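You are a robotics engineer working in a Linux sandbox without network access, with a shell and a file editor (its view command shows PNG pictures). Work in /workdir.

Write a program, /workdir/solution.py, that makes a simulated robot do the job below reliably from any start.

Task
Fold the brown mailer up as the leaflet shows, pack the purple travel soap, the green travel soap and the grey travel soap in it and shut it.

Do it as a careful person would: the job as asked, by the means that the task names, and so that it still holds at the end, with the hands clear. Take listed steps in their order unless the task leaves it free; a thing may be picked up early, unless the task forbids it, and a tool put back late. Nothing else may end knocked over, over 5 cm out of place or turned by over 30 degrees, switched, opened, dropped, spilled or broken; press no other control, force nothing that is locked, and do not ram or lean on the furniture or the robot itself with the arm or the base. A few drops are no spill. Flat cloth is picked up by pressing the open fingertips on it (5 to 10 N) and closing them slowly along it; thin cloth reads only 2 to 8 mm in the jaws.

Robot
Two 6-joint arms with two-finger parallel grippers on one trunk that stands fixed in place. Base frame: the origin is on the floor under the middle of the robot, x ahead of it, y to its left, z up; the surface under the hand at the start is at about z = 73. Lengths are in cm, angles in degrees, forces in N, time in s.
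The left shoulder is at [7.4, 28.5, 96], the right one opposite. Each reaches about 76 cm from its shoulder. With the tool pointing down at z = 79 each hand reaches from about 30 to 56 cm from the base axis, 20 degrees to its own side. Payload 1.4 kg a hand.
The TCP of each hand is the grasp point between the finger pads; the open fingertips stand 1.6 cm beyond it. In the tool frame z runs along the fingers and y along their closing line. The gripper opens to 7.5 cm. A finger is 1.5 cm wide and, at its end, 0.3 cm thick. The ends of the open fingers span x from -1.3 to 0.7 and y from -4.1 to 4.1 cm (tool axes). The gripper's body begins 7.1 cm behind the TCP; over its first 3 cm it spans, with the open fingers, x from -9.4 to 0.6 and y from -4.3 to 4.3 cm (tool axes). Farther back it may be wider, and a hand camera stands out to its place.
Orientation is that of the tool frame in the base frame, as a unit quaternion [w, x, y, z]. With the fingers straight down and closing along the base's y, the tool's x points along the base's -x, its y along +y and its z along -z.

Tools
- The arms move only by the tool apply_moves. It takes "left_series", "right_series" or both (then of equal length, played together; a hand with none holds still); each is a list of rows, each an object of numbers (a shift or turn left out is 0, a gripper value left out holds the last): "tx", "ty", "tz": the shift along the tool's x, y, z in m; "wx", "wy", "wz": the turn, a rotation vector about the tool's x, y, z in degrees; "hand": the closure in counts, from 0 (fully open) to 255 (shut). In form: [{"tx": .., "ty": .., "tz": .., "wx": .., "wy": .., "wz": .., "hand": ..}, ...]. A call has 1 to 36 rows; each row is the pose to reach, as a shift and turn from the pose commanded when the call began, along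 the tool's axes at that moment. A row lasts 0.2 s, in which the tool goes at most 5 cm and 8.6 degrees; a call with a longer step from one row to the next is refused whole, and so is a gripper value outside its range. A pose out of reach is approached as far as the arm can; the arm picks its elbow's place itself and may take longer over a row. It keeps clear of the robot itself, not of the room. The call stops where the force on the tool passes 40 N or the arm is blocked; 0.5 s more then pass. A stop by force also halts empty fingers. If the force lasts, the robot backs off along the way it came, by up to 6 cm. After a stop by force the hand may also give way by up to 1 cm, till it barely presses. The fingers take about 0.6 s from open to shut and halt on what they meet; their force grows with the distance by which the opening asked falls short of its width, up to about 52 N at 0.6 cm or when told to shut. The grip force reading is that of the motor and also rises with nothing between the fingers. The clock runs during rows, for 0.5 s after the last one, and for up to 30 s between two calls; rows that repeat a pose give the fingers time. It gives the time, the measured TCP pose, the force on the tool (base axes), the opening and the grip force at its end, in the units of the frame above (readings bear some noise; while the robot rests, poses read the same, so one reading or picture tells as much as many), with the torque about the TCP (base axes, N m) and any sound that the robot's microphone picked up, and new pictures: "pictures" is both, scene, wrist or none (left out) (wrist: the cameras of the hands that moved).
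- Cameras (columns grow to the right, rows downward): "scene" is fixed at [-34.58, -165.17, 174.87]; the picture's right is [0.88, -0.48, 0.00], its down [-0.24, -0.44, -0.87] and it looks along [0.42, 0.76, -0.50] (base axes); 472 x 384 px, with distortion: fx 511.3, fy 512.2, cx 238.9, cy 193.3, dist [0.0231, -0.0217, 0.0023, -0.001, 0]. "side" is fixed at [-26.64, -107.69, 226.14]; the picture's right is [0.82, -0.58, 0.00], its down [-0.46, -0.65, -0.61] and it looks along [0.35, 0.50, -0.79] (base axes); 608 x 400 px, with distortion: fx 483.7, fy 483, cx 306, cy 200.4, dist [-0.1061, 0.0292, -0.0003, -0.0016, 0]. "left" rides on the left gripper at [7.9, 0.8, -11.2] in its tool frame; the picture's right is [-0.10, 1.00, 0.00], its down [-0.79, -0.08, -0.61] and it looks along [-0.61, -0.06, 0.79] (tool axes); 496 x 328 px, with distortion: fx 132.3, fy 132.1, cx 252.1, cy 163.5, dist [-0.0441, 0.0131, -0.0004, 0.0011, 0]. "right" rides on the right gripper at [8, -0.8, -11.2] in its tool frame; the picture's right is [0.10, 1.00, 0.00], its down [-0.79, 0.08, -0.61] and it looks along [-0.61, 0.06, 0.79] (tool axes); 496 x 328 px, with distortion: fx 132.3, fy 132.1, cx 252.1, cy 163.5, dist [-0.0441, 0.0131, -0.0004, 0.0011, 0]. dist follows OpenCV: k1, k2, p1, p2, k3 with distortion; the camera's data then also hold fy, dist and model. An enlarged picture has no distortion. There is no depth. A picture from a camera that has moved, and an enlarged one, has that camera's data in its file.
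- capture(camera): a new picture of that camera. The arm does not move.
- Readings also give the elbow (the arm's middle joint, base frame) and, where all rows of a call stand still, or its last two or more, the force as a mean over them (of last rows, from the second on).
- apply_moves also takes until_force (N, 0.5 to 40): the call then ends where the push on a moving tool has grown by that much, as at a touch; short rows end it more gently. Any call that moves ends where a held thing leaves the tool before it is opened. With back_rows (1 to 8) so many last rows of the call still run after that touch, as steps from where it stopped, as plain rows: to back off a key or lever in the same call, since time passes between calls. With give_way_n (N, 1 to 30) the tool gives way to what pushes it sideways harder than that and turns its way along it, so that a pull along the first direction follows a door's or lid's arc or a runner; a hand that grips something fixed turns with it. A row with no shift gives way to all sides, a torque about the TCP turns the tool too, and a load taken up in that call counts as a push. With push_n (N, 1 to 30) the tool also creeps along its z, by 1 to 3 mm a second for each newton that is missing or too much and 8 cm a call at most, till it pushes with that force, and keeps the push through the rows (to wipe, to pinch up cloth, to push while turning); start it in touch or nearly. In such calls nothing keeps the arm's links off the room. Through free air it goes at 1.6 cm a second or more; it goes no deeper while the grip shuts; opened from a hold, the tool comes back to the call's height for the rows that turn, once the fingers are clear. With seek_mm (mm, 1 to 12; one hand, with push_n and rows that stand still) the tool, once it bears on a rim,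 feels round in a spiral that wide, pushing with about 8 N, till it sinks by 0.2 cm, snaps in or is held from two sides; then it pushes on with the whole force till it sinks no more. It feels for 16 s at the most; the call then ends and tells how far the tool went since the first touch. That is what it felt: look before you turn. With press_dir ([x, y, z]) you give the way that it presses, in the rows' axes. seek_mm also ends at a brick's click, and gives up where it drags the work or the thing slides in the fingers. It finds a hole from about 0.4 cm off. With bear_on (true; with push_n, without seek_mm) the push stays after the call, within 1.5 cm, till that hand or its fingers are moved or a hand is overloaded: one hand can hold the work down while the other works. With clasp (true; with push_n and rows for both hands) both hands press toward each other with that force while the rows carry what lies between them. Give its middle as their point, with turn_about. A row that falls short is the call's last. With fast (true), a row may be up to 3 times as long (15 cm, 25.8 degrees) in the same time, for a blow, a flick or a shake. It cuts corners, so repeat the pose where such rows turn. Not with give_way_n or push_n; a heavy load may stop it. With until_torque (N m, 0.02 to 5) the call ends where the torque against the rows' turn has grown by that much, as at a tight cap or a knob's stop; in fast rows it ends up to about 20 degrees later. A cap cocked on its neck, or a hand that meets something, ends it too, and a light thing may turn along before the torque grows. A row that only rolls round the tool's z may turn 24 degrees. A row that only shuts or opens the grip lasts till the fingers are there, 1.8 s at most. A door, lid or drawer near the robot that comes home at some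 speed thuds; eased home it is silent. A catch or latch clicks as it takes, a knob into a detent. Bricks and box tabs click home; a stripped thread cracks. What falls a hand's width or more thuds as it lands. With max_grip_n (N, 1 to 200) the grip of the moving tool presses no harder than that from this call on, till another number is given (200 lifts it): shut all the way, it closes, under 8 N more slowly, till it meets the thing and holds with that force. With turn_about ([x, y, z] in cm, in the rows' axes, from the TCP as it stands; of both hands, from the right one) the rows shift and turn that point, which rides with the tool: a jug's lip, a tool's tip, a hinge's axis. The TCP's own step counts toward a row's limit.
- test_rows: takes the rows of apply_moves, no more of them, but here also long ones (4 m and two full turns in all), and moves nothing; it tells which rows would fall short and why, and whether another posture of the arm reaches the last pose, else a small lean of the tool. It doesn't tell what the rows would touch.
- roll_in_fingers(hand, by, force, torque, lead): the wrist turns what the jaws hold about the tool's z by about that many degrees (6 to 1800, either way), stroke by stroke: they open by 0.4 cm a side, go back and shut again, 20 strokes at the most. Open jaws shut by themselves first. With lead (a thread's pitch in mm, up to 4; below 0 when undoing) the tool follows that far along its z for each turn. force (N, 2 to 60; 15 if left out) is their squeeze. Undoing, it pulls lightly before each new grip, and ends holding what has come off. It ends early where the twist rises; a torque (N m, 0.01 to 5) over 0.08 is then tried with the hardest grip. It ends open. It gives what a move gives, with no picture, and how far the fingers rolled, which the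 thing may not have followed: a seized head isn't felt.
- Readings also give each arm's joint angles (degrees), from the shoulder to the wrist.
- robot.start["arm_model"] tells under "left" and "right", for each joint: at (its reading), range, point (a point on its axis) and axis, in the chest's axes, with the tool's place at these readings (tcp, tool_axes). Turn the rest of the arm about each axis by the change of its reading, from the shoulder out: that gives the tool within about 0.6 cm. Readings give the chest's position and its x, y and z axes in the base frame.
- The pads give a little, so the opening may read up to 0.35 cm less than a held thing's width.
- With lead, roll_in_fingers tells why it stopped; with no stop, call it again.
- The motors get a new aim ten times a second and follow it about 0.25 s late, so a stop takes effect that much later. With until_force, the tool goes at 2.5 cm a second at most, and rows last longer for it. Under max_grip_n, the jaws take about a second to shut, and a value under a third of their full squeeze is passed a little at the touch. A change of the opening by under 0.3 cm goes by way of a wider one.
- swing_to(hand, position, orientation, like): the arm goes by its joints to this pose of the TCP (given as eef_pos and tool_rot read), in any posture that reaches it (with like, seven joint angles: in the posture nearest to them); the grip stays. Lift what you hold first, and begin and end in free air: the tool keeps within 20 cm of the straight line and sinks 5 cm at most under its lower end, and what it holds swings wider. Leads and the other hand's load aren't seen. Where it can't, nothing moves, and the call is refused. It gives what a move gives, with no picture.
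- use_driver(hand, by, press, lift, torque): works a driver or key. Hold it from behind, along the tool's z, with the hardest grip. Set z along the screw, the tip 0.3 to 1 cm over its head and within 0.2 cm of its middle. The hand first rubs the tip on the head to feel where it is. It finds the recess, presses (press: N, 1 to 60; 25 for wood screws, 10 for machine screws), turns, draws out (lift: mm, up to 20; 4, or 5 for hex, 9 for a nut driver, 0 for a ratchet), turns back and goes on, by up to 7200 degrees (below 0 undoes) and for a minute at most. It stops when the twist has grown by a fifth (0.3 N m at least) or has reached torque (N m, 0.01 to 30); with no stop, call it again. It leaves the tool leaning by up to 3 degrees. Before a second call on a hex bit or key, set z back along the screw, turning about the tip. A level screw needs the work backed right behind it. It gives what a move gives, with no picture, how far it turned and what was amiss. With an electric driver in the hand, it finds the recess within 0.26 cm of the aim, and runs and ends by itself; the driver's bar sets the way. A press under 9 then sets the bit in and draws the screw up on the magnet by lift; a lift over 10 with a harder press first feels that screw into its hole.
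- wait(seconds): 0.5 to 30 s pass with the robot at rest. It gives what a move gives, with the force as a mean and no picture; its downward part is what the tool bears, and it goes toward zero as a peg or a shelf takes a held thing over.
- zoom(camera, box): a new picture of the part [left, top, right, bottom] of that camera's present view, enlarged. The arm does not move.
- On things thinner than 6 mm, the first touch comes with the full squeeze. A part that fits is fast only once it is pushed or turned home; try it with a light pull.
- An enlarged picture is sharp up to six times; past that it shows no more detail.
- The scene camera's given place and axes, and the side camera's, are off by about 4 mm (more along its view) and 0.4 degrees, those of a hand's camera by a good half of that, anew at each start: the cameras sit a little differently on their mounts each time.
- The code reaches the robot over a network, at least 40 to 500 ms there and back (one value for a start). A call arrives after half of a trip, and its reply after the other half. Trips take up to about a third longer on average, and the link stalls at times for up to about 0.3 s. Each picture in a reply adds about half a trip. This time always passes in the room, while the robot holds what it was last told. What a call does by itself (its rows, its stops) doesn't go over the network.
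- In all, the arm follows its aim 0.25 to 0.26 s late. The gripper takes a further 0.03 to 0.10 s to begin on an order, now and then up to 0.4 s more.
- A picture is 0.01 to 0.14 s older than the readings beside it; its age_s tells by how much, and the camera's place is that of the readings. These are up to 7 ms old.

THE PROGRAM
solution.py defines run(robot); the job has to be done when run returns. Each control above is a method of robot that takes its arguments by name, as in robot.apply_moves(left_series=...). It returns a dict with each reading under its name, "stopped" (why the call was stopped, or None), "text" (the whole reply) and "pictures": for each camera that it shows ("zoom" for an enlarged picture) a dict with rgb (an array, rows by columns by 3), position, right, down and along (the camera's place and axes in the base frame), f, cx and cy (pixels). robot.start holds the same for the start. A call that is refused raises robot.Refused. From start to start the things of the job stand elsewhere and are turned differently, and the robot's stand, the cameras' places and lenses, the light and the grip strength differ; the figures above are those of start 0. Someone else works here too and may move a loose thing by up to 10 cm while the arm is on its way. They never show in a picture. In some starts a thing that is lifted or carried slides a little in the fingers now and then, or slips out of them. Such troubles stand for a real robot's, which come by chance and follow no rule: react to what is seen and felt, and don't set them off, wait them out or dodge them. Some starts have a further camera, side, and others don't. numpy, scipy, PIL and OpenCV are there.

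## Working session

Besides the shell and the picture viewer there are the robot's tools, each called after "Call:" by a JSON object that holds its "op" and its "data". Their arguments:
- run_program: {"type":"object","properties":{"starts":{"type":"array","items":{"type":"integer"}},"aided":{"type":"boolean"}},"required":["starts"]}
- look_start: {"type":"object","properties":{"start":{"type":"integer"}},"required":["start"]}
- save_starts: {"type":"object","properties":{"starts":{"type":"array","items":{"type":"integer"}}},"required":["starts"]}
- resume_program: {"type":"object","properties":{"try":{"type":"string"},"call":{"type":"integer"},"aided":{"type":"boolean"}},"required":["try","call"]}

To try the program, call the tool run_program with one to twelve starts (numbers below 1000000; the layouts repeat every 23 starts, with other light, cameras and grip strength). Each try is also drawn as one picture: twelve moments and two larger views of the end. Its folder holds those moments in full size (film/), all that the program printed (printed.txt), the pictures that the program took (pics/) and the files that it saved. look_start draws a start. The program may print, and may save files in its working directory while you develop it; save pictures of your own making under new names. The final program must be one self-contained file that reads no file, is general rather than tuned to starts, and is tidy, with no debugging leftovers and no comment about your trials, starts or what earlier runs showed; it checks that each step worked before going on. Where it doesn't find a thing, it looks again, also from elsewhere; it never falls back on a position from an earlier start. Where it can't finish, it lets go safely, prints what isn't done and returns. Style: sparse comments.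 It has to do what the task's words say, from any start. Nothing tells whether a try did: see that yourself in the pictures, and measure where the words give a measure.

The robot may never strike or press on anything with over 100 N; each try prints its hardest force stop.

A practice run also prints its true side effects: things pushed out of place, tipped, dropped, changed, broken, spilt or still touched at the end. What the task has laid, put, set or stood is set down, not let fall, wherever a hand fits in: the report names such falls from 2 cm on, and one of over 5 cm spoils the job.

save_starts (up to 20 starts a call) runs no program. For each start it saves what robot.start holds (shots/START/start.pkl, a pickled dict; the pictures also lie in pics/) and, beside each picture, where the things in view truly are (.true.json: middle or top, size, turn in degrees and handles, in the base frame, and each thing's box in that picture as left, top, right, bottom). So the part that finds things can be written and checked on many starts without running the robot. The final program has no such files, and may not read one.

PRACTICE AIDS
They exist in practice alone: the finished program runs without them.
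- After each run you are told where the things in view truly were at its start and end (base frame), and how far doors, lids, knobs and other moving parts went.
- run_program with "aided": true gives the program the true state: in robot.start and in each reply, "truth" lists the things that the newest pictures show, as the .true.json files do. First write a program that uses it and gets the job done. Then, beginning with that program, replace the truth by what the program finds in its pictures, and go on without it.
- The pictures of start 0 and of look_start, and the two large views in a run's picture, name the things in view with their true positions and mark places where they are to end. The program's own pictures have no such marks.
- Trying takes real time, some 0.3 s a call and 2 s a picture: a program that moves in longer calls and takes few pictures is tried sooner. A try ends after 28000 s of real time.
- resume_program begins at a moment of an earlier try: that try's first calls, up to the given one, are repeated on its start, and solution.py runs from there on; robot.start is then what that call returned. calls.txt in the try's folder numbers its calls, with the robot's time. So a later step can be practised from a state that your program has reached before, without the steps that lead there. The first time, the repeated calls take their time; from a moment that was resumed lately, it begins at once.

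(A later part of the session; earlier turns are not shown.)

```bash
cd /workdir && cmp solution.py good_119.py && wc -l src/*.py && cat src/g_lid.py
```

```text
   167 src/a_core.py
    75 src/b_model.py
    53 src/c_shape.py
    63 src/c_vis0.py
   307 src/d_sight.py
    69 src/d_table.py
   274 src/e_motion.py
   251 src/e_slide.py
   334 src/f_fold.py
   226 src/g_lid.py
   298 src/h_job.py
    49 src/x_dev.py
   106 src/x_lab.py
    38 src/x_pry.py
  2310 total
from f_fold import *


class Closer(Folder):
    """Packs the mailer and shuts it."""

    def soap_grasp(self, side, soap, least=1.2):
        """The upright grasp on a soap at that pose that leaves the arm most room, or None."""
        clearances = self.room_check(side, OPEN)
        grasps = [soap @ tip_at([0, 0, -0.25], axes([-0.17 * flip, 0, -1], [flip, 0, 0]), np.array([-1, 0, 1.5])) for flip in (1, -1)]
        rooms = [min(clearances(pose(h * UP) @ T)[[0, 2]].min() for h in (0, 8)) for T in grasps]
        return grasps[np.argmax(rooms)] if max(rooms) > least else None

    def holds_soap(self, side):
        return abs(self.width(side) - SOAP[1] + 0.15) < 0.5

    def pick(self, kind):
        """Tells whether the soap is now in the hand."""
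        side = self.soap_side(kind)
        self.travel(side, pose(7 * UP) @ self.soap_grasp(side, self.soaps[kind]), OPEN)
        if self.look_at_soap(side, kind) > 2:
            return False
        grasp = self.soap_grasp(side, self.soaps[kind])
        if grasp is None or gap(grasp, self.where(side))[1] > 25:
            return False
        self.move(side, [self.aim(side, pose(h * UP) @ grasp) for h in (3.5, 0)])
        self.jaws(side, 0, grip=20)
        if not self.holds_soap(side):
            self.jaws(side, OPEN)
            self.move(side, [self.aim(side, pose(7 * UP) @ grasp)])
            return False
        self.carrying = self.soaps.pop(kind)
        return True

    def set_down(self, side, goal):
        if not (self.holds_soap(side) and self.move(side, [self.aim(side, pose(-0.2 * UP) @ goal)]) and self.holds_soap(side)):
            raise Trouble('a soap slipped')
        self.mark('placed', side)
        self.carrying = None
        self.jaws(side, 5.8)

    def pack(self, kind):
        """Carries a soap low over the table, lifts it over the side wall and sets it on the others."""
        side = self.soap_side(kind)
        if not self.pick(kind):
            return
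        grasp, under = self.where(side), [F[2, 3] + SOAP[2] for F in self.packed if abs(F[0, 3]) < 7]
        place = pose([0, 0.3, max(under, default=CARD + SOAP[2] / 2)])
        try:
            goal = self.soap_grasp(side, self.sight.box @ place)
            if goal is None:
                raise Trouble('the mailer is out of reach')
            above = pose((10.7 - place[2, 3]) * UP) @ goal
            self.move(side, [self.aim(side, pose(3 * UP) @ grasp)], speed=2)
            beside = pose([0, 20 * OUTWARD[side], -6.8]) @ above
            if self.holds_soap(side) and self.room_check(side, SOAP[1])(beside).min() > 0.8:
                self.travel(side, beside)
            if self.holds_soap(side):
                self.travel(side, above)
                self.settle(side, above, 0.25)
            self.set_down(side, goal)
        except Trouble:
            self.soaps[kind] = self.carrying
            if self.holds_soap(side):
                self.put_back(side, kind, grasp)
                raise
            self.find_fallen(side, kind)
            return
        self.packed.append(place)
        self.move(side, [self.aim(side, above)], speed=2.5)

    def put_back(self, side, kind, grasp):
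        soap = self.soaps.pop(kind)
        try:
            self.travel(side, pose(3 * UP) @ grasp)
            self.set_down(side, grasp)
        finally:
            self.soaps[kind], self.carrying = soap, None

    def find_fallen(self, side, kind):
        """After a slip: the soap lies in the mailer or somewhere on the table."""
        self.carrying, T = None, self.where(side)
        self.move(side, [self.aim(side, pose(max(1, TABLE + 14 - T[2, 3]) * UP) @ T)], speed=2.5)
        self.jaws(side, OPEN)
        views, floor = [self.capture(side)], hull(apply(self.sight.box, [[x, y, 0] for x in (-7, 7) for y in (-3, 3)]))
        inner, score = max((find_soap(views, kind, floor, TABLE + CARD + n * SOAP[2]) for n in range(len(self.packed) + 1)),
                           key=lambda found: found[1])
        outer, other_score = find_soap(views, kind, disc(T[:3, 3], 16))
        if score > max(SURE - 0.1, other_score - 0.1):
            del self.soaps[kind]
            self.packed.append(inv(self.sight.box) @ inner)
        else:
            self.soaps[kind] = outer if other_score > SURE else self.seek_soap(side, kind)
        self.note('fallen', kind, score, other_score)

    def panel(self, name, **angles):
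        return self.sight.box @ panel_frames({**self.sight.angles, **angles})[name]

    def fold_wing(self, k, peak=171, dwell=0):
        """One finger leads the wing round; the other stays behind the lid, and the jaws press the fold."""
        side, lid, m = SIDE_OF[k], self.panel('lid'), np.array([k, 1, 1])
        z = rot([0, 1, 0], -15) @ [-np.cos(0.35), -np.sin(0.35), 0]
        R = axes(m * z, m * (rot([0, 1, 0], -15) @ [np.sin(0.35), -np.cos(0.35), 0]))
        front = np.sign(R[2, 1])

        def stage(angle, load, d=4.4, off=0.35, room=0.8):
            c, s = np.cos(np.radians(angle)), np.sin(np.radians(angle))
            point = m * [9.22 + d * c + off * s, 18.6, CARD / 2 + d * s - off * c]
            opening = max(0, (point - m * [9.22, 18.6, 0]) @ R[:, 1] * front - 0.15 + room)
            T = lid @ tip_at(point, R, TIP + [0, front * (opening / 2 + 0.15), 0])
            return T, lid[:3, :3] @ (m * [-s, 0, c]) * load, opening

        def run(stages):
            self.press(side, [s[:2] for s in stages], openings=[s[2] for s in stages])

        self.travel(side, stage(0, 0, 8.5, 2.2)[0], 0)
        run([stage(0, 0, 4.4, 2.2), stage(0, 0)] + [stage(a, 0.6 + a / 60) for a in range(15, 61, 15)])
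        run([stage(a, 0.6 + a / 60) for a in range(75, 106, 15)] + [stage(120, 2.6, 5), stage(135, 2.6, 5.5)])
        run([(T, self.push(k, [-2, 0, 0]), w) for T, _, w in (stage(150, 0, 5.2, 0.15, 0.3), stage(peak, 0, 5, 0.15, 0))])
        if dwell:
            self.wait(dwell)
        run([stage(a, 0, 5) for a in (140, 120, 100, 80)] + [stage(50, 0, 7)])
        self.mark('off', side)
        self.sight.angles['wing' + LETTER[k]] = 90

    def crease_tuck(self, k, peak):
        """Pinches the tuck and turns it down. The wrist cannot point upward, so the lid leans back for it."""
        side, angles = SIDE_OF[k], self.sight.angles
        start, rest = max(30, angles['tuck'] + 10), 0.62 * (peak - 14)
        lid, leant = angles['lid'], min(angles['lid'], 168 - angles['back'] - peak)

        def pinch(tuck, lid, d=3.5, behind=0):
            F = self.panel('tuck', tuck=tuck, lid=lid)
            return F @ tip_at([k * 4, 23.18 + d, CARD / 2 - behind], axes([-0.8 * k, -1, 0], [k, 0, 0]))

        def turn_tuck(first, last):
            stages = np.linspace(first, last, 7)
            self.press(side, [(pinch(a, b), -force * self.panel('lid', lid=b)[:3, 2]) for a, b, force in stages], 1.5)

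        behind = (start - angles['tuck']) / 15
        self.travel(side, pinch(start, lid, 8, behind), OPEN)
        self.move(side, [self.aim(side, pinch(start, lid, 3.5, behind))])
        self.move(side, [self.aim(side, pinch(start, lid, 3.5, b)) for b in (behind / 2, 0)], [3, 0], 0.3, 20)
        turn_tuck([start, lid, 0], [peak, leant, 1.5])
        self.wait(7)
        self.mark('peak', side)
        angles.update(tuck=rest, lid=min(lid, leant + 14))
        turn_tuck([peak, leant, 1.5], [rest, angles['lid'], 0])
        self.jaws(side, 4)
        self.move(side, [self.aim(side, pinch(rest, angles['lid'], 10))])
        self.mark('off', side)

    def astride(self, k, point, dip, finger, opening):
        """The jaws astride the fold between lid and tuck, with the front (-1) or rear (1) fingertip at the point."""
        R = axes(slant(90, dip) - [0.7 * k, 0, 0], [k, 0, 0])
        tip = TIP + [0, finger * np.sign(R[1, 1]) * opening / 2, 0]
        return self.sight.box @ tip_at(point, R, tip), tip

    def lid_frames(self, rise, tuck=0):
        return panel_frames({**self.sight.angles, 'lid': 180 - self.sight.angles['back'] - rise, 'tuck': tuck})

    def squeeze_tuck(self, k):
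        """The front finger presses the tuck in, with the lid giving way, till both lie between the jaws. Tells whether they do."""
        side, extra, way = SIDE_OF[k], 0.0, []

        def stage(rise, tuck, opening, lift=0):
            F = self.lid_frames(rise, tuck)['tuck']
            for dip in range(84, 55, -4):
                T, tip = self.astride(k, apply(F, [0, 28.0, -lift]), dip, -1, opening)
                if self.elbow_room(side, T) > 1.5:
                    break
            return T, tip, self.sight.box[:3, :3] @ F[:3, 2]

        rise, rest = 180 - self.sight.angles['back'] - self.sight.angles['lid'], self.sight.angles['tuck']
        low = np.clip(rise - 78 + rest, 70, 80)
        above = stage(rise, rest, OPEN, 2)[0]
        self.travel(side, above, OPEN)
        self.move(side, [self.aim(side, stage(rise, rest, OPEN)[0])], speed=1.0)
        squeeze = (0.4, 0.7 * rest + 24, OPEN), (0.8, 0.4 * rest + 48, OPEN), (1, 88, OPEN), (1, 104, 6.8), (0.9, 120, 4.5)
        for share, tuck, opening in squeeze:
            T, tip, normal = stage(rise + share * (low - rise), tuck, opening)
            way.append(T)
            for _ in range(3):
                self.move(side, [self.aim(side, T, normal * (min(4.5, (tuck - rest) / 12) + extra), tip)], opening, 1.0, 200)
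                lag, more = self.lag_behind(side, T, tip, normal)
                extra = np.clip(extra + np.clip(more, -1.5, 1.5), -2, 3)
                self.note('lag', round(lag, 2), 'extra', round(extra, 1))
                self.mark('squeeze %d' % tuck, side, tip)
                if lag < 0.7:
                    break
            if lag > 1.5:
                self.move(side, [self.aim(side, T) for T in way[::-1] + [above]], OPEN, 1.0)
                return False
        return True

    def lower_lid(self, k):
        """Leads the squeezed fold down till the tuck is behind the front wall, lets it go there and presses the lid home."""
        side, extra = SIDE_OF[k], 0.0

        def run(*stages, press=0):
            nonlocal extra
            commands = []
            for rise, dip, opening in stages:
                F = self.lid_frames(rise)['lid']
                T, tip = self.astride(k, apply(F, [0, 19.9, 0]), dip, 1, opening)
                normal = self.sight.box[:3, :3] @ F[:3, 2]
                commands.append(self.aim(side, T, normal * (np.interp(rise, [30, 90], [3, 0.5]) + extra + press), tip))
            self.move(side, commands, [s[2] for s in stages], 1.0)
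            lag, more = self.lag_behind(side, T, tip, normal)
            extra = np.clip(extra + np.clip(more, -1.5, 1.5), -2, 6)
            self.note('lag', round(lag, 2), 'extra', round(extra, 1))
            self.mark(str(stages[-1]), side)
            return lag

        for rise, slack in ((65, 1), (50, 1), (40, 1), (31, 0.35)):
            for _ in range(4):
                if run((rise, rise + 16, 4.5)) < slack:
                    break
        self.sight.angles['back'] = 91
        run((28, 60, 4.4), (26, 70, 4.8), (24, 70, 6), (22, 70, OPEN))
        run((15, 66, OPEN), (8, 63, OPEN), (0, 60, OPEN), press=1)
        run((0, 60, OPEN), press=4)
        self.wait(15)
        T = self.where(side)
        self.move(side, [self.aim(side, pose(h * UP) @ T) for h in (0, 2, 7)])
        self.sight.angles.update(lid=90, tuck=90)
```

```bash
cd /workdir && cat src/h_job.py
```

```text
from g_lid import *

WALLS = {'back': 5, 'lid': 5, 'front': 5}
OUTERS = {**WALLS, 'outerR': 5, 'outerL': 5}


class Job(Closer):
    """The steps of the leaflet. Each checks its result, and can be begun anew with both hands free."""

    def measure(self, *folds):
        self.look(1.5, {**WALLS, **dict.fromkeys(folds, 10)})

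    def insist(self, step, name, least, also=(), wish=0):
        """Repeats a fold till the pictures show that it stands at that angle at least; for the wish, only once."""
        for attempt in range(4):
            if self.sight.angles[name] > max(least, wish * (attempt < 2)):
                return
            if attempt == 3:
                raise Trouble('the fold "%s" springs back too far' % name)
            step(attempt)
            self.measure(name, *also)

    def put_aside(self, kind, keep_off):
        """One slide of a soap to a place off these outlines (without any, to an easy grasp), or to a corner on its way."""
        side, soap = self.soap_side(kind), self.soaps[kind]
        here = soap[:3, 3]
        places, corners = self.soap_places(kind, keep_off, 60 if keep_off else 42), self.soap_places(kind, [], 62, 4.5)[::2]
        for clear in (2, 0.4):
            near = self.slides(kind, here, corners, clear) & (np.linalg.norm(corners - here, axis=1) > 3)
            for by_corner, start in enumerate([here, *corners[near][:60]]):
                straight = self.slides(kind, start, places, clear)
                for place in places[straight]:
                    if keep_off or self.soap_grasp(side, pose(place, soap[:3, :3]), 4) is not None:
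                        self.slide_soap(kind, start if by_corner else place)
                        return True
                places = places[~straight]
        return False

    def clear_table(self, goal):
        lanes = [hull([[x, y] for x in (31, goal[0, 3] + 9) for y in (-40, 40)]), disc(goal[:3, 3], 27), disc(np.array([41, 0]), 28)]
        for _ in range(12):
            keep_off = self.sweep(goal) + lanes
            in_way = [kind for kind, soap in self.soaps.items()
                      if distance(keep_off, np.vstack([soap_outline(soap), soap[:2, 3]])).min() < 0.8]
            if not in_way:
                return
            if not any(self.put_aside(kind, keep_off) for kind in sorted(in_way, key=lambda k: -abs(self.soaps[k][1, 3]))):
                break
        raise Trouble('the soaps could not be put out of the way')

    def drag_into_place(self):
        goal = self.work_place()
        for strokes in range(12):
            self.clear_table(goal)
            if max(np.divide(gap(self.sight.box, goal), [2, 5])) < max(1, strokes / 4) and self.flat_room(self.sight.box) > 1:
                return
            self.drag_blank(self.next_stroke(self.sight.box, goal))
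        raise Trouble('the blank could not be laid out')

    def lay_out(self):
        self.drag_into_place()
        self.check_soaps()
        self.clear_table(self.work_place())

    def start_front(self):
        """The front wall is the lever that tips the lid up for the right hand; the higher it rests, the better."""
        goal = self.work_place()
        if self.sight.angles['front'] < 12 and max(np.divide(gap(self.sight.box, goal), [3.5, 8])) > 1:
            self.drag_into_place()
        self.insist(lambda attempt: self.lift_front((10, 8, 11)[attempt]), 'front', 20)
        if gap(self.sight.box, goal)[0] > 5:
            self.draw_blank(goal[:3, 3])
            self.look(2.5, WALLS)
        self.insist(lambda attempt: self.bend_front(0, (180, 60, 0), 66 + 5 * attempt, 2), 'front', 27, wish=31)

    def raise_back(self):
        def fold(_):
            self.start_front()
            self.under_lid()
            self.sight.angles['front'] -= 5
            azimuth = 75 - heading(self.sight.box)
            attitudes = {angle: (azimuth, dip, 90) for angle, dip in ((45, 17), (95, 20), (120, 35), (148, 50))}
            self.bend('right', self.wall_stage(1, 1, 1, attitudes), np.linspace(44, 148, 10), 12)
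            self.unhold()
            self.lead(1, [[3, 18, 9]], (azimuth, 25, 90))
            self.sight.angles.update(back=79, lid=-12)
            self.park('left')
        self.insist(fold, 'back', 64)

    def raise_front(self):
        def finish(attempt):
            self.bend_front(3.7, (150, 62, -32), 146 + 3 * attempt, 12)
            self.park('left')
        self.insist(lambda _: self.bend_front(0, (180, 60, 0), 105, 1), 'front', 45)
        self.insist(finish, 'front', 78, ['ear_fL', 'ear_fR'])

    def take(self, k, dip=65, force=6, x=41, *spot):
        """Grips the front wall, unless this hand has it already, and brings the box in front of the robot."""
        if not self.gripped:
            self.grip_front(k, dip, *spot)
            self.shift_box(on_table(x, -k, -90), force)
            self.look(1.5, WALLS)

    def fold_ears(self, k):
        def fold(wall):
            self.take(-k)
            self.fold_ear(k, wall)
        for wall, name in ((-1, 'ear_f'), (1, 'ear_b')):
            self.insist(lambda _: fold(wall), name + LETTER[k], 58)

    def ears_left(self):
        self.fold_ears(-1)
        self.hand_over()

    def ears_right(self):
        self.fold_ears(1)

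    def hand_over(self):
        if self.gripped:
            side = self.gripped[0]
            self.let_go()
            self.park(side)
            self.look(1.0, WALLS)

    def fold_outer(self, k, dip):
        def fold(_):
            self.take(-k, dip)
            self.under_side(k)
            self.raise_side(k)
            self.leave_side(k)
        self.insist(fold, 'outer' + LETTER[k], 25)

    def outer_right(self):
        self.fold_outer(1, 65)
        self.hand_over()

    def outer_left(self):
        self.fold_outer(-1, 78)
        if self.gripped:
            self.let_go()
        self.look(1.0, OUTERS)

    def lock_left(self):
        """The ears prop the double wall up unless their walls stand upright. So the right hand sets the back wall upright,
        the left hand pinches it fast in the double wall, and the right hand goes on to hold the front wall."""
        for attempt in range(3):
            self.pinch_back_ear(1)
            if attempt:
                brace = self.brace
                self.bear_on_side(-1, 0, 1.8)
                self.brace = brace
            self.right_back_wall()
            if not attempt:
                self.look(1.0, OUTERS)
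                self.roll_side(-1)
            for _ in range(3):
                self.look(1.0, WALLS)
                if self.sight.angles['back'] > 87:
                    break
                self.right_back_wall()
            self.clamp_side(-1)
            self.jaws('right', 3)
            self.move('right', [pose(8 * UP) @ self.command['right']])
            self.look(1.0, {**WALLS, 'outerR': 5})
            if self.sight.angles['back'] < 86 and not attempt:
                continue
            self.grip_front(1, 72, 6)
            if not self.seat_side(-1) and attempt == 2:
                self.free_side(-1)
                raise Trouble('the left wall did not lock')
            self.let_go()
            self.look(1.0, {**WALLS, 'outerR': 5})
            if -1 in self.locked:
                return

    def lock_right(self):
        self.roll_side(1)
        for _ in range(2):
            self.clamp_side(1)
            if self.seat_side(1):
                break
        self.sight.angles['front'] = 89
        self.free_side(1)

    def lock_sides(self):
        if not self.locked:
            self.lock_left()
            self.lock_right()
            self.free_side(-1)
        elif 1 not in self.locked:
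            self.grip_front(-1, 72, 6.5)
            self.shift_box(self.sight.box, 6)
            self.lock_right()
        self.park('right')
        self.hand_over()
        self.measure('outerR', 'outerL')
        if len(self.locked) < 2 or min(self.sight.angles['outerR'], self.sight.angles['outerL']) < 80:
            raise Trouble('a side wall did not lock')

    def pack_soaps(self):
        for _ in range(16):
            if not self.soaps:
                self.park_both()
                self.look(1.0, WALLS)
                return
            kind = min(self.soaps, key=lambda k: (self.soap_side(k), self.soaps[k][0, 3]))
            side = self.soap_side(kind)
            if abs(self.where(other(side))[1, 3]) < 25:
                self.park(other(side))
            if self.soap_grasp(side, self.soaps[kind]) is None:
                self.put_aside(kind, [])
            else:
                self.pack(kind)
        raise Trouble('the soaps could not be packed')

    def fold_wings(self):
        def fold(k, attempt):
            self.take(-k, 65, 5, 40 + k)
            self.fold_wing(k, 171, (0.5 * (k > 0), 1, 5)[attempt])
            self.park(SIDE_OF[k])
            self.let_go()
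            self.park(SIDE_OF[-k])
        for k in (1, -1):
            self.insist(lambda attempt: fold(k, attempt), 'wing' + LETTER[k], 78, wish=84.5)

    def fold_tuck(self):
        def fold(attempt):
            self.take(-1, 45, 6, 41, 5.2, 5)
            self.crease_tuck(1, 98 + 6 * attempt)
            self.let_go()
            self.park('left')
        self.insist(fold, 'tuck', 35, wish=46)

    def shut(self):
        def lead_down(_):
            if self.sight.angles['lid'] > 20:
                raise Trouble('the lid is half shut')
            if self.squeeze_tuck(1):
                self.lower_lid(1)
            self.park('right')
            self.wait(5)
        self.insist(lead_down, 'lid', 76, ['tuck'])

    def free_hands(self):
        holders = [SIDE_OF[k] for k in self.locked] + list(self.gripped or ())[:1]
        self.gripped = None
        for side in sorted(SIDES, key=holders.count):
            try:
                self.withdraw(side)
            except Trouble:
                pass
        self.park_both()

    def recover(self, folds):
        self.free_hands()
        if self.table is not None:
            self.measure(*folds)

    STEPS = {
        'survey': (), 'lay_out': (), 'start_front': ('front',), 'raise_back': ('front', 'back'),
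        'raise_front': ('front', 'ear_fL', 'ear_fR'), 'ears_left': ('front', 'ear_fL', 'ear_bL'), 'ears_right': ('ear_fR', 'ear_bR'),
        'outer_right': ('outerR',), 'outer_left': ('outerL',), 'lock_sides': ('back', 'outerR', 'outerL'),
        'pack_soaps': (), 'fold_wings': ('wingR', 'wingL'), 'fold_tuck': ('tuck',), 'shut': ('lid', 'tuck'),
    }

    def perform(self, name):
        for attempt in range(4):
            try:
                if attempt:
                    self.recover(self.STEPS[name])
                return getattr(self, name)()
            except Exception as trouble:
                self.report(name, trouble)
                if attempt == 3:
                    raise

    def report(self, name, trouble):
        print('%s: %s' % (name.replace('_', ' '), trouble))

    def give_up(self):
        try:
            self.free_hands()
        except Exception as trouble:
            self.report('letting go', trouble)


def run(robot):
    job = Job(robot)
    todo = list(job.STEPS)
    try:
        while todo:
            job.perform(todo[0])
            del todo[0]
    except Exception:
        job.give_up()
        print('Not done:', ', '.join(todo).replace('_', ' '))
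    else:
        print('The mailer is folded, packed and shut.')
```

```bash
cd /workdir && cat src/e_motion.py
```

```text
from d_table import *

TIP = np.array([0.15, 0.0, 1.5])
OPEN = 7.5
LOAD = np.array([[x, y, 1.2, 1.2] for x in (-4.6, 0, 2.6) for y in (-1.5, 1.5)])


class Trouble(Exception):
    pass


def other(side):
    return SIDES[side == 'left']


def tip_at(point, R, tip=TIP):
    return pose(np.asarray(point, float) - R @ tip, R)


class Rig:
    """Moves the arms, in true coordinates, and looks."""

    def __init__(self, robot):
        self.robot = robot
        self.arms = {s: Arm(robot.start, s) for s in SIDES}
        self.sight = Sight(self.arms)
        self.command = {s: read_pose(robot.start, s) for s in SIDES}
        self.opening = {s: OPEN for s in SIDES}
        self.grip_limit = {s: 200 for s in SIDES}
        self.reply = robot.start
        self.lenses = {}
        self.lenses = {name: self.view(name, picture) for name, picture in robot.start['pictures'].items()}
        self.fixed = [name for name in self.lenses if name not in SIDES]
        self.table, self.stands, self.soaps = None, [], {}
        self.adrift, self.locked, self.clicks = set(), set(), 0
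        self.carrying = self.gripped = None
        self.packed = []
        self.random = np.random.default_rng(0)

    def listen(self, reply):
        self.clicks += reply['text'].count('click')
        return reply

    def reading(self, side):
        return read_pose(self.reply, side)

    def width(self, side):
        return self.reply[side + '_gripper_width']

    def where(self, side):
        return self.sight.true(side, self.reading(side))

    def spheres(self, side):
        return arm_spheres(self.arms[side], self.where(side), self.width(side))[0]

    def aim(self, side, T, force=None, tip=TIP, most=MOST_GIVE):
        T = self.sight.aim(side, T)
        return self.arms[side].within(T if force is None else self.arms[side].pressing(T, tip, force, most))

    def play(self, plans, again=1, **options):
        """plans: for each hand, rows of (command, opening). Tells whether all of them ran as asked.
        again: how often to go on, slowly, after a stop by force."""
        count = len(next(iter(plans.values())))
        for first in range(0, count, 36):
            series = {}
            for side, rows in plans.items():
                series[side + '_series'] = []
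                for T, opening in rows[first:first + 36]:
                    D = inv(self.command[side]) @ T
                    values = np.r_[D[:3, 3] / 100, rotvec(D[:3, :3]), np.clip(255 * (1 - opening / OPEN), 0, 255)]
                    series[side + '_series'].append(dict(zip(('tx', 'ty', 'tz', 'wx', 'wy', 'wz', 'hand'), values.tolist())))
            try:
                self.reply = self.listen(self.robot.apply_moves(**series, **options))
            except self.robot.Refused as refusal:
                raise Trouble(str(refusal))
            short = re.search(r'out of reach.*?row (\d+)', self.reply['text'])
            for side, rows in plans.items():
                self.command[side], self.opening[side] = rows[first:first + (int(short[1]) if short else 36)][-1]
            stopped = self.reply['stopped'] or ''
            rest = {s: plans.get(s, [(self.command[s], self.opening[s])] * count) for s in SIDES}
            if 'now the measured' in self.reply['text']:
                self.command = {side: self.reading(side) for side in SIDES}
            row, hit = re.search(r'row (\d+)', stopped), bool(re.search('force|blocked', stopped))
            if row and (again if hit else 'left the tool' in stopped and self.carrying is None):
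                rest = {s: list(zip(*rows[first + int(row[1]) - 1:])) for s, rows in rest.items()}
                return self.together({s: r[0] for s, r in rest.items()}, {s: r[1] for s, r in rest.items()}, 1.0 if hit else 4.6,
                                     again=again - hit, **options)
            if stopped or short:
                self.adrift.update(SIDES)
                if hit:
                    raise Trouble(stopped)
                return False
        return True

    def anchor(self, side):
        """In free air, after a call that ended early: makes sure of the pose that the robot holds as commanded."""
        T = self.reading(side)
        try:
            self.reply = self.robot.swing_to(hand=side, position=T[:3, 3].tolist(), orientation=list(self.reply[side + '_tool_rot']),
                                             like=list(self.reply[side + '_joint angles']))
        except self.robot.Refused:
            pass
        self.command[side] = T
        self.adrift.discard(side)

    def together(self, commands, openings={}, speed=1.5, **options):
        """Leads each hand through its commands, all in step; speed: cm in a row."""
        plans = {side: [(self.command[side], self.opening[side])] for side in commands}
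        for i in range(len(next(iter(commands.values())))):
            gaps = [gap(plans[side][-1][0], commands[side][i]) for side in plans]
            count = 1 + int(max(max(far / speed, angle / min(8, 5 * speed)) for far, angle in gaps))
            for side, rows in plans.items():
                last, was = rows[-1]
                opening = openings[side][i] if side in openings else was
                rows += [(blend(last, commands[side][i], s), was + s * (opening - was)) for s in np.arange(1, count + 1) / count]
        return self.play({side: rows[1:] for side, rows in plans.items()}, **options)

    def move(self, side, commands, opening=None, speed=1.5, grip=None, **options):
        if grip is not None and grip != self.grip_limit[side]:
            options['max_grip_n'] = self.grip_limit[side] = grip
        openings = {} if opening is None else {side: np.broadcast_to(opening, len(commands))}
        return self.together({side: commands}, openings, speed, **options)

    def jaws(self, side, opening, grip=200):
        return self.move(side, [self.command[side]], opening, grip=grip)

    def settle(self, side, T, within=0.12):
        """Goes straight to T and takes out what friction leaves."""
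        goal = self.aim(side, T)
        self.move(side, [goal])
        for _ in range(3):
            miss = goal[:3, 3] - self.reading(side)[:3, 3]
            if np.linalg.norm(miss) < within or np.linalg.norm(miss) > 1.0:
                break
            self.move(side, [pose(miss) @ self.command[side]])

    def wait(self, seconds):
        self.reply = self.listen(self.robot.wait(seconds=seconds))

    def elbow_room(self, side, T):
        """How far the command for this pose keeps from the joints' limits and from the robot's body; 4 is ample."""
        S, margin = arm_spheres(self.arms[side], self.sight.aim(side, T), OPEN)
        return min(margin / 3, block_distance(S[:-3], *SHELF).min() - 1.5, 4)

    def room_check(self, side, width):
        """A function that gives the clearances (cm) of this arm, at a pose, to everything known."""
        panels = [(F, p[3], apply(F, [*p[3].mean(0), 0])) for F, p in zip(self.sight.frames(), PANELS.values())
                  if apply(F, np.pad(p[3], ((0, 0), (0, 1))))[:, 2].max() > TABLE + 0.4]
        neighbour = self.spheres(other(side))
        prisms = [(outline, 32) for outline in self.stands] + [(soap_outline(F), SOAP[2]) for F in self.soaps.values()]

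        def clearances(T):
            S, margin = arm_spheres(self.arms[side], T, width)
            if self.carrying is not None:
                S = np.vstack([np.column_stack([apply(T, LOAD[:, :3]), LOAD[:, 3]]), S])
            card = 9.0
            for F, outline, middle in panels:
                close = S[np.linalg.norm(S[:, :3] - middle, axis=1) - S[:, 3] < 14]
                card = min(card, panel_distance(close, F, outline).min(initial=9))
            things = [prism_distance(S, *prism) for prism in prisms]
            return np.array([margin / 2, np.min(S[:, 2] - S[:, 3]) - TABLE - CARD, block_distance(S[:-3], *SHELF).min(),
                             mutual_distance(S, neighbour), card, min(things, default=9)])
        return clearances

    def route(self, side, goal, width):
        """A clear way by the joints from where the hand is to the goal, as poses."""
        arm, start = self.arms[side], self.where(side)
        clearances = self.room_check(side, width)
        ends = [(T, clearances(T)) for T in (start, goal)]
        q0, q1 = arm.solve(start)[0], arm.solve(goal)[0]
        if ends[1][1][0] < 0:
            raise Trouble('the %s hand cannot reach its place' % side)

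        def at(q):
            return arm.bent(start, q - q0)

        def free(T):
            need = np.min([c - 0.25 + 0.2 * max(0, np.dot(gap(T, E), [1, 0.2]) - 1) for E, c in ends] + [[1.8, 1.8, 3, 3, 1.8, 1.8]], 0)
            return np.all(clearances(T) > need)

        def steps(a, b):
            count = 1 + int(np.max(abs(b - a) * [1.0, 0.9, 0.7, 0.45, 0.35, 0.25]) / 1.6)
            return [a + s * (b - a) for s in np.arange(1, count + 1) / count]

        def joined(a, b):
            qs = steps(a, b)
            return all(free(at(q)) for q in qs[2::4] + qs[0::4] + qs[1::2])

        def exits(T, q):
            found, home = [q], unit((arm.base - T[:3, 3]) * [1, 1, 0])
            for shift in (6 * UP, -6 * T[:3, 2], 12 * UP, 10 * UP - 6 * T[:3, 2], 20 * UP, 4 * UP + 6 * home, 10 * UP + 12 * home):
                r, margin, _ = arm.solve(pose(shift) @ T)
                if margin > 2 and joined(q, r):
                    found.append(r)
            return found

        def ways():
            yield [q0, q1]
            outs, ins = exits(start, q0), exits(goal, q1)
            for a, b in sorted(((a, b) for a in outs for b in ins), key=lambda p: np.abs(np.r_[p[0] - q0, p[1] - q1]).sum()):
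                yield [q0, a, b, q1]
            for i in range(150):
                a, b = outs[self.random.integers(len(outs))], ins[self.random.integers(len(ins))]
                via = np.clip((a + b) / 2 + self.random.normal(0, 10 + i / 5, 6), arm.range[:, 0] + 5, arm.range[:, 1] - 5)
                if np.allclose(arm.solve(at(via))[0], via, atol=0.5) and free(at(via)):
                    yield [q0, a, via, b, q1]

        for way in ways():
            legs = list(zip(way, way[1:]))
            if all(joined(a, b) for a, b in (legs[1:-1] or legs)):
                return [at(q) for a, b in legs if np.any(a != b) for q in steps(a, b)[::-2][::-1]] or [goal]
        raise Trouble('no clear way for the %s hand' % side)

    def travel(self, side, goal, opening=None):
        opening = self.opening[side] if opening is None else opening
        if side in self.adrift:
            self.anchor(side)
        if opening < self.opening[side]:
            self.jaws(side, opening)
            if self.width(side) > opening + 0.12 and self.reply[side + '_grip_force'] > 20:
                raise Trouble('the %s hand has caught something' % side)
        way = self.route(side, goal, self.width(side))
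        if not self.move(side, [self.aim(side, T) for T in way], speed=4.5, again=0):
            raise Trouble('the %s arm was stopped on its way' % side)
        if opening > self.opening[side]:
            self.jaws(side, opening)

    def view(self, name, picture):
        view = View(name, picture, self.reading(name) if name in SIDES else None, np.vstack([self.spheres(s) for s in SIDES]),
                    self.lenses[name].tint if self.lenses else None)
        view.jitter = self.sight.local.get(name, view.jitter)
        self.sight.place(view)
        return view

    def capture(self, name):
        return self.view(name, self.robot.capture(camera=name)['pictures'][name])

    def picture(self, name, points):
        """An enlarged picture of the part of that camera's view that holds the points."""
        lens = copy(self.lenses[name])
        low, high = np.zeros(2), lens.size
        if name in SIDES:
            lens.pose = self.where(name) @ inv(lens.reading) @ lens.given
            low, high = np.array([70, 0]), np.array([lens.size[0] - 70, 0.68 * lens.size[1]])
        uv = lens.project(points[lens.shows(points)])
        if len(uv) < 3:
            return None
        a, b = np.clip(uv.min(0) - 8, low, high), np.clip(uv.max(0) + 8, low, high)
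        half = np.max(np.maximum((b - a) / lens.size, 1 / 6)) * lens.size / 2
        middle = np.clip((a + b) / 2, half, lens.size - half)
        reply = self.listen(self.robot.zoom(camera=name, box=np.r_[middle - half, middle + half].round().astype(int).tolist()))
        return self.view(name, reply['pictures']['zoom'])

    def pictures(self, names, points):
        return [v for v in (self.picture(n, points) for n in names) if v]

    def look(self, slide=1.0, doubts={}, names=('left', 'right', 'scene')):
        """Measures the mailer anew. Where it isn't as expected, it is looked for all over the table."""
        views = self.pictures(names, spread(self.sight.frames(), EDGE_POINTS, EDGE_OWNER))
        fit = self.sight.fit(views, slide, doubts)
        folded = [hinge for hinge, doubt in doubts.items() if doubt >= 10]
        if folded:
            for hinge in folded:
                fit.angles[hinge] = self.sight.scan(views, fit, hinge)
            doubts = {**doubts, **dict.fromkeys(folded, 2)}
            self.sight.angles.update({hinge: fit.angles[hinge] for hinge in folded})
            fit = self.sight.fit(views, slide, doubts)
        if fit.share < 0.55:
            views += [self.capture(name) for name in self.lenses]
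            fit = max((self.sight.fit(views, 2.0, doubts, box) for box in (None, self.sight.search(views))), key=lambda f: f.good)
            if fit.share < 0.4:
                raise Trouble('the mailer does not look as it should')
        self.sight.accept(fit)
        return fit
```

```bash
cd /workdir && ls runs/120_start173 runs/120_start173/film; ls runs/120_start173/pics | grep png | tail -70 | tr '\n' ' '; echo; ls runs/120_start174/pics | grep png | tail -40 | tr '\n' ' '; echo; sed -n '486,520p' runs/120_start173/calls.txt | cut -c1-220; cat src/x_lab.py src/x_dev.py
```

```text
runs/120_start173:
calls.txt
film
film.png
pics
printed.txt
solution.py

runs/120_start173/film:
00_0s.png
01_35s.png
02_76s.png
03_103s.png
04_158s.png
05_223s.png
06_325s.png
07_456s.png
08_628s.png
09_737s.png
10_868s.png
11_972s.png
297_zoom.png 298_zoom.png 299_zoom.png 309_zoom.png 310_zoom.png 311_zoom.png 314_zoom.png 315_zoom.png 316_zoom.png 323_zoom.png 324_zoom.png 325_zoom.png 330_zoom.png 331_zoom.png 332_zoom.png 339_zoom.png 340_zoom.png 341_zoom.png 360_zoom.png 361_zoom.png 362_zoom.png 390_zoom.png 391_zoom.png 392_zoom.png 395_zoom.png 412_zoom.png 427_zoom.png 440_zoom.png 441_zoom.png 442_zoom.png 449_zoom.png 450_zoom.png 451_zoom.png 464_zoom.png 465_zoom.png 466_zoom.png 473_zoom.png 474_zoom.png 475_zoom.png 488_zoom.png 489_zoom.png 490_zoom.png 497_zoom.png 498_zoom.png 499_zoom.png 513_zoom.png 514_zoom.png 515_zoom.png 522_zoom.png 523_zoom.png 524_zoom.png 538_zoom.png 539_zoom.png 540_zoom.png 567_zoom.png 568_zoom.png 569_zoom.png 570_scene.png 571_right.png 572_left.png 573_side.png 580_zoom.png 581_zoom.png 582_zoom.png 589_zoom.png 590_zoom.png 591_zoom.png 598_zoom.png 599_zoom.png 600_zoom.png 
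391_zoom.png 395_zoom.png 407_zoom.png 413_zoom.png 416_zoom.png 430_zoom.png 442_zoom.png 443_zoom.png 444_zoom.png 452_zoom.png 453_zoom.png 454_zoom.png 466_zoom.png 467_zoom.png 468_zoom.png 476_zoom.png 477_zoom.png 478_zoom.png 489_zoom.png 490_zoom.png 491_zoom.png 499_zoom.png 500_zoom.png 501_zoom.png 513_zoom.png 514_zoom.png 515_zoom.png 522_zoom.png 523_zoom.png 524_zoom.png 538_zoom.png 539_zoom.png 540_zoom.png 561_zoom.png 562_zoom.png 563_zoom.png 564_scene.png 565_right.png 566_left.png 567_side.png 
486 868.5 s apply_moves
487 868.6 s zoom
488 868.7 s zoom
489 868.9 s zoom
490 874.8 s apply_moves
491 875.8 s apply_moves
492 877.0 s apply_moves
493 878.4 s apply_moves
494 879.8 s apply_moves
495 881.0 s apply_moves
496 882.0 s apply_moves
497 882.8 s apply_moves
498 884.2 s apply_moves
499 885.6 s apply_moves
500 886.7 s apply_moves
501 887.7 s apply_moves
502 888.5 s apply_moves
503 889.9 s apply_moves
504 891.1 s apply_moves
505 891.9 s apply_moves
506 892.7 s apply_moves
507 893.5 s apply_moves
508 895.5 s apply_moves
509 897.3 s apply_moves
510 898.2 s apply_moves
511 913.8 s wait
512 917.5 s apply_moves
513 922.2 s apply_moves
514 927.8 s wait
515 927.9 s zoom
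516 928.0 s zoom
517 928.1 s zoom
518 929.9 s capture
519 930.0 s capture
520 930.2 s capture
import pickle,json,os,traceback
from h_job import *
from x_dev import say,true_angles,true_base,SHORT
from c_vis0 import true_box
DRY=os.environ.get('DRY')
JOINT_FRICTION = np.array([0.3, 0.55, 0.5, 0.06, 0.06, 0.06])
def exerted(self, command, T, point):
    """The force that the tool point exerts, from how far the joints stand off their command."""
    torque = np.radians(self.solve(command)[0] - self.solve(T)[0]) * JOINT_STIFFNESS
    return np.linalg.lstsq(self.levers(T, point) / JOINT_FRICTION[:, None], torque / JOINT_FRICTION, rcond=None)[0]

def tip_in_box(self, side, tip=TIP):
    return apply(inv(self.sight.box) @ self.where(side), tip)

Arm.exerted=exerted;Folder.tip_in_box=tip_in_box
class Counted:
    def __init__(s,robot,n=0): s.r=robot;s.n=n;s.start=robot.start;s.Refused=robot.Refused;s.truth={};s.base=None;s.soaps=[];s.last=robot.start
    def __getattr__(s,k):
        f=getattr(s.r,k)
        def g(**kw):
            s.n+=1;r=f(**kw)
            extra=[l for l in r['text'].split('\n') if l and not l.startswith(('t:','stops so far','left_','right_','chest','head pan','left joints allow','right joints allow'))]
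            if k!='zoom' and k!='capture' and (extra or r['stopped']): say('   !',s.n,k,' | '.join(extra) or r['stopped'])
            s.last=r
            if k!='zoom' and k!='capture':
                with open('forces.txt','a') as o: print(s.n,k,r['t'],*[(h[0],r[h+'_ft_force'],r[h+'_gripper_width'],r[h+'_grip_force'],np.round(r[h+'_joint angles']).astype(int).tolist()) for h in SIDES],file=o)
            if r.get('truth'):
                s.truth.update(true_angles(r));s.base=true_base(r) or s.base
                s.soaps=[t for t in r['truth'] if t['name']=='travel soap'] or s.soaps
            return r
        return g
def save(job,name):
    r=job.robot;job.robot=None
    pickle.dump((r.n,job),open(name+'.pkl','wb'));job.robot=r
    say('== next',name,r.n,'t',job.reply['t'])
def restore(robot,path):
    n,job=pickle.load(open('/workdir/runs/'+path+'.pkl','rb'));job.robot=Counted(robot,n);job.__class__=Job;job.clicks=0
    if DRY: robot.T=dict(job.command);robot.w=dict(job.opening);job.reply=robot.reply()
    return job
def write(job,v,tag):
    os.makedirs('snaps',exist_ok=True)
    im=v.picture['rgb'].copy();cv2.putText(im,'%d %s'%(job.robot.n,tag),(4,18),0,0.6,(255,255,0),1,cv2.LINE_AA)
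    cv2.imwrite('snaps/%04d.png'%job.robot.n,im[...,::-1])
def snap(job,tag,cam=None,at=(0,3,4),size=50,keys=None):
    r=job.robot;r.truth={};r.base=None
    P=apply(job.sight.box,np.array(at)+np.array([[1,0,0],[-1,0,0],[0,1,0],[0,-1,0],[0,0,.6],[0,0,-.3]])*size*0.4)
    if cam is None:
        def seen(n):
            L=copy(job.lenses[n]);L.spheres=np.vstack([job.spheres(s) for s in SIDES]);return L.clear(spread(job.sight.frames(),*PATCHES)).mean()
        cam=max(job.fixed,key=seen)
    v=job.picture(cam,P)
    if v is not None: write(job,v,tag)
    b=r.base
    say('#',r.n,tag,b and (b[0][:2],b[1],b[2]),{k:round(v) for k,v in r.truth.items() if abs(v)>1.5 and (not keys or k in keys)})
def tipinfo(job,side,tip=TIP):
    B=job.sight.box
    return 'tip',apply(inv(B)@job.where(side),tip).round(2),'F',(B[:3,:3].T@job.arms[side].exerted(job.command[side],job.reading(side),tip)).round(1),'w',job.width(side)
CAM=dict(at=(0,3,4),size=46);LOUD=dict(mark=True,note=True)
def _mark(job,tag,side=None,tip=TIP):
    if LOUD['mark']:
        snap(job,tag,**CAM)
        if side: say('     ',*tipinfo(job,side,tip))
Rig.mark=Folder.mark=_mark
Rig.note=Folder.note=lambda j,*a: LOUD['note'] and say('     ',*a)
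def closeup(job,side,tag,tip,size=9,keys=None):
    r=job.robot;r.truth={}
    v=job.picture(side,apply(job.where(side),np.array(tip)+np.array([[1,0,0],[-1,0,0],[0,1,0],[0,-1,0]])*size*0.2));write(job,v,tag)
    say('#',r.n,tag,{k:round(v) for k,v in r.truth.items() if abs(v)>0.6 and (not keys or k in keys)},*tipinfo(job,side,tip),job.reply[side+'_grip_force'])
Folder.closeup=lambda j,*a,**k: LOUD.get('close') and closeup(j,*a,**k)
_look=Rig.look
def look(job,slide=1.0,doubts={},*a,**k):
    if DRY: return None
    r=job.robot;r.truth={};r.base=None;n=r.n
    f=_look(job,slide,doubts,*a,**k);S=job.sight;b=r.base
    say('  look',n,S.box[:2,3].round(1),round(heading(S.box)),'true',b and (b[0][:2],b[1]),'%.2f'%f.share,' '.join('%s %d/%s'%(k,round(S.angles[k]),round(r.truth[k]) if k in r.truth else '?') for k in HINGES if doubts.get(k,0)>=10 or abs(S.angles[k]-r.truth.get(k,S.angles[k]))>5 or k in ('front','back')))
    if os.environ.get('KEEP') or LOUD.get('keep'):
        os.makedirs('looks',exist_ok=True);pickle.dump(([(v.name,v.picture,v.reading,v.spheres,v.tint) for v,_ in f.jitters],job.before,slide,doubts,dict(r.truth),b),open('looks/%04d.pkl'%n,'wb'))
    return f
def look2(job,*a,**k):
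    import copy as C;job.before=C.deepcopy(job.sight)
    try: return look(job,*a,**k)
    finally: job.before=None
Rig.look=look2
_las=Mover.look_at_soap
def las(job,side,kind):
    if DRY: return 0
    d=_las(job,side,kind);F=job.soaps[kind];t=min(job.robot.soaps,key=lambda t:np.linalg.norm(F[:3,3]-t['centre']),default=None)
    say('  soap',job.robot.n,kind,'off %.1f'%d,F[:2,3].round(1),round(heading(F)),'true',t and (t['centre'],t['yaw']));return d
Mover.look_at_soap=las
def _report(j,name,e):
    say('TROUBLE',name,j.robot.n,repr(e),[f.name for f in traceback.extract_tb(e.__traceback__)][1:]);snap(j,'trouble',**CAM)
    if LOUD.get('stop'): raise e
Job.report=_report
def play(robot,path=None,until=None,first=None,loud=()):
    j=restore(robot,path) if path else Job(Counted(robot))
    if not hasattr(j,'locked'): j.locked=set() if j.sight.angles['outerR']<80 else {1,-1}
    names=list(Job.STEPS);first=first or (path.split('/')[1] if path else names[0])
    for name in names[names.index(first):]:
        save(j,name)
        if name==until: break
        LOUD.update(mark=name in loud,note=name in loud)
        try: j.perform(name)
        except Exception as e: say('GIVEN UP',repr(e));LOUD.get('stop') or j.give_up();break
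        if not LOUD['mark']: snap(j,name,keys=['-'] if name!='shut' else None,**CAM)
    else: LOUD['mark']=True;j.mark('end');say('DONE',j.robot.n,j.reply['t'])
    return j
from a_core import *
def rows(C,Ts,hand=None):
    out=[]
    for T in Ts:
        D=inv(C)@T; w=rotvec(D[:3,:3]); t=D[:3,3]/100
        r=dict(tx=t[0],ty=t[1],tz=t[2],wx=w[0],wy=w[1],wz=w[2])
        if hand is not None: r['hand']=hand
        out.append({k:float(v) for k,v in r.items()})
    return out
def project(cam,P):
    d=np.asarray(P,float)-cam['position']
    x=d@cam['right']/(d@cam['along']);y=d@cam['down']/(d@cam['along'])
    k1,k2,p1,p2,k3=cam.get('dist',np.zeros(5));r2=x*x+y*y;g=1+k1*r2+k2*r2*r2+k3*r2**3
    return np.stack([cam['cx']+cam['f']*(x*g+2*p1*x*y+p2*(r2+2*x*x)),cam['cy']+cam.get('fy',cam['f'])*(y*g+p1*(r2+2*y*y)+2*p2*x*y)],-1)
class Dev:
    def __init__(s,robot,cams=None):
        s.robot=robot; s.C={k:read_pose(robot.start,k) for k in SIDES}; s.last=robot.start
        s.cams=cams or robot.start['pictures']
    def go(self,s,T,hand=None,v=3,w=7,**k):
        C=self.C
        d,a=gap(C[s],T); n=int(max(d/v,a/w))+1
        return self.path(s,[blend(C[s],T,(i+1)/n) for i in range(n)],hand,**k)
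    def path(self,s,Ts,hand=None,**k):
        C=self.C;T=Ts[-1]
        r=self.robot.apply_moves(**{s+'_series':rows(C[s],Ts,hand)},**k)
        C[s]=T;self.last=r
        import pickle
        with open('moves.pkl','ab') as f: pickle.dump((s,T,{k:v for k,v in r.items() if k!='pictures'}),f)
        M=read_pose(r,s)
        if 'now the measured' in r['text'] or 'out of reach' in r['text']: C[s]=M
        extra=[l for l in r['text'].split('\n') if not l.startswith(('t:','left_','right_','chest','left joints allow','right joints allow'))]
        say(s,T[:3,3].round(2),'err',(M[:3,3]-T[:3,3]).round(2),rotvec(M[:3,:3]@T[:3,:3].T).round(1),r[s+'_ft_force'],r[s+'_gripper_width'],r['stopped'],r['t'],extra)
        return r
    def look(s,cam,P,size):
        c=s.cams[cam];uv=project(c,P);h,w=c['rgb'].shape[:2] if 'rgb' in c else c['shape']
        a=size*c['f']/np.linalg.norm(P-c['position'])/2;b=a*h/w
        u=np.clip(uv[0],a,w-a);v=np.clip(uv[1],b,h-b)
        return s.robot.zoom(camera=cam,box=[int(round(x)) for x in (u-a,v-b,u+a,v+b)])
np.set_printoptions(suppress=True,linewidth=200)
def say(*a):
    with open('log.txt','a') as f: print(*a,file=f)
SHORT={'front wall':'front','back wall':'back','lid':'lid','tuck flap':'tuck'}
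for _s,_k in (('left','L'),('right','R')):
    SHORT.update({_s+' outer wall':'outer'+_k,_s+' wall top':'top'+_k,_s+' inner wall':'inner'+_k,_s+' front ear':'ear_f'+_k,_s+' back ear':'ear_b'+_k,_s+' lid wing':'wing'+_k})
def true_angles(r):
    return {SHORT[t['name'][13:]]:t['now'] for t in r.get('truth',[]) if 'now' in t}
def true_base(r):
    m=[t for t in r.get('truth',[]) if t['name']=='brown mailer']
    return m and (m[0]['centre'],m[0]['yaw'],m[0]['tilt'])
```

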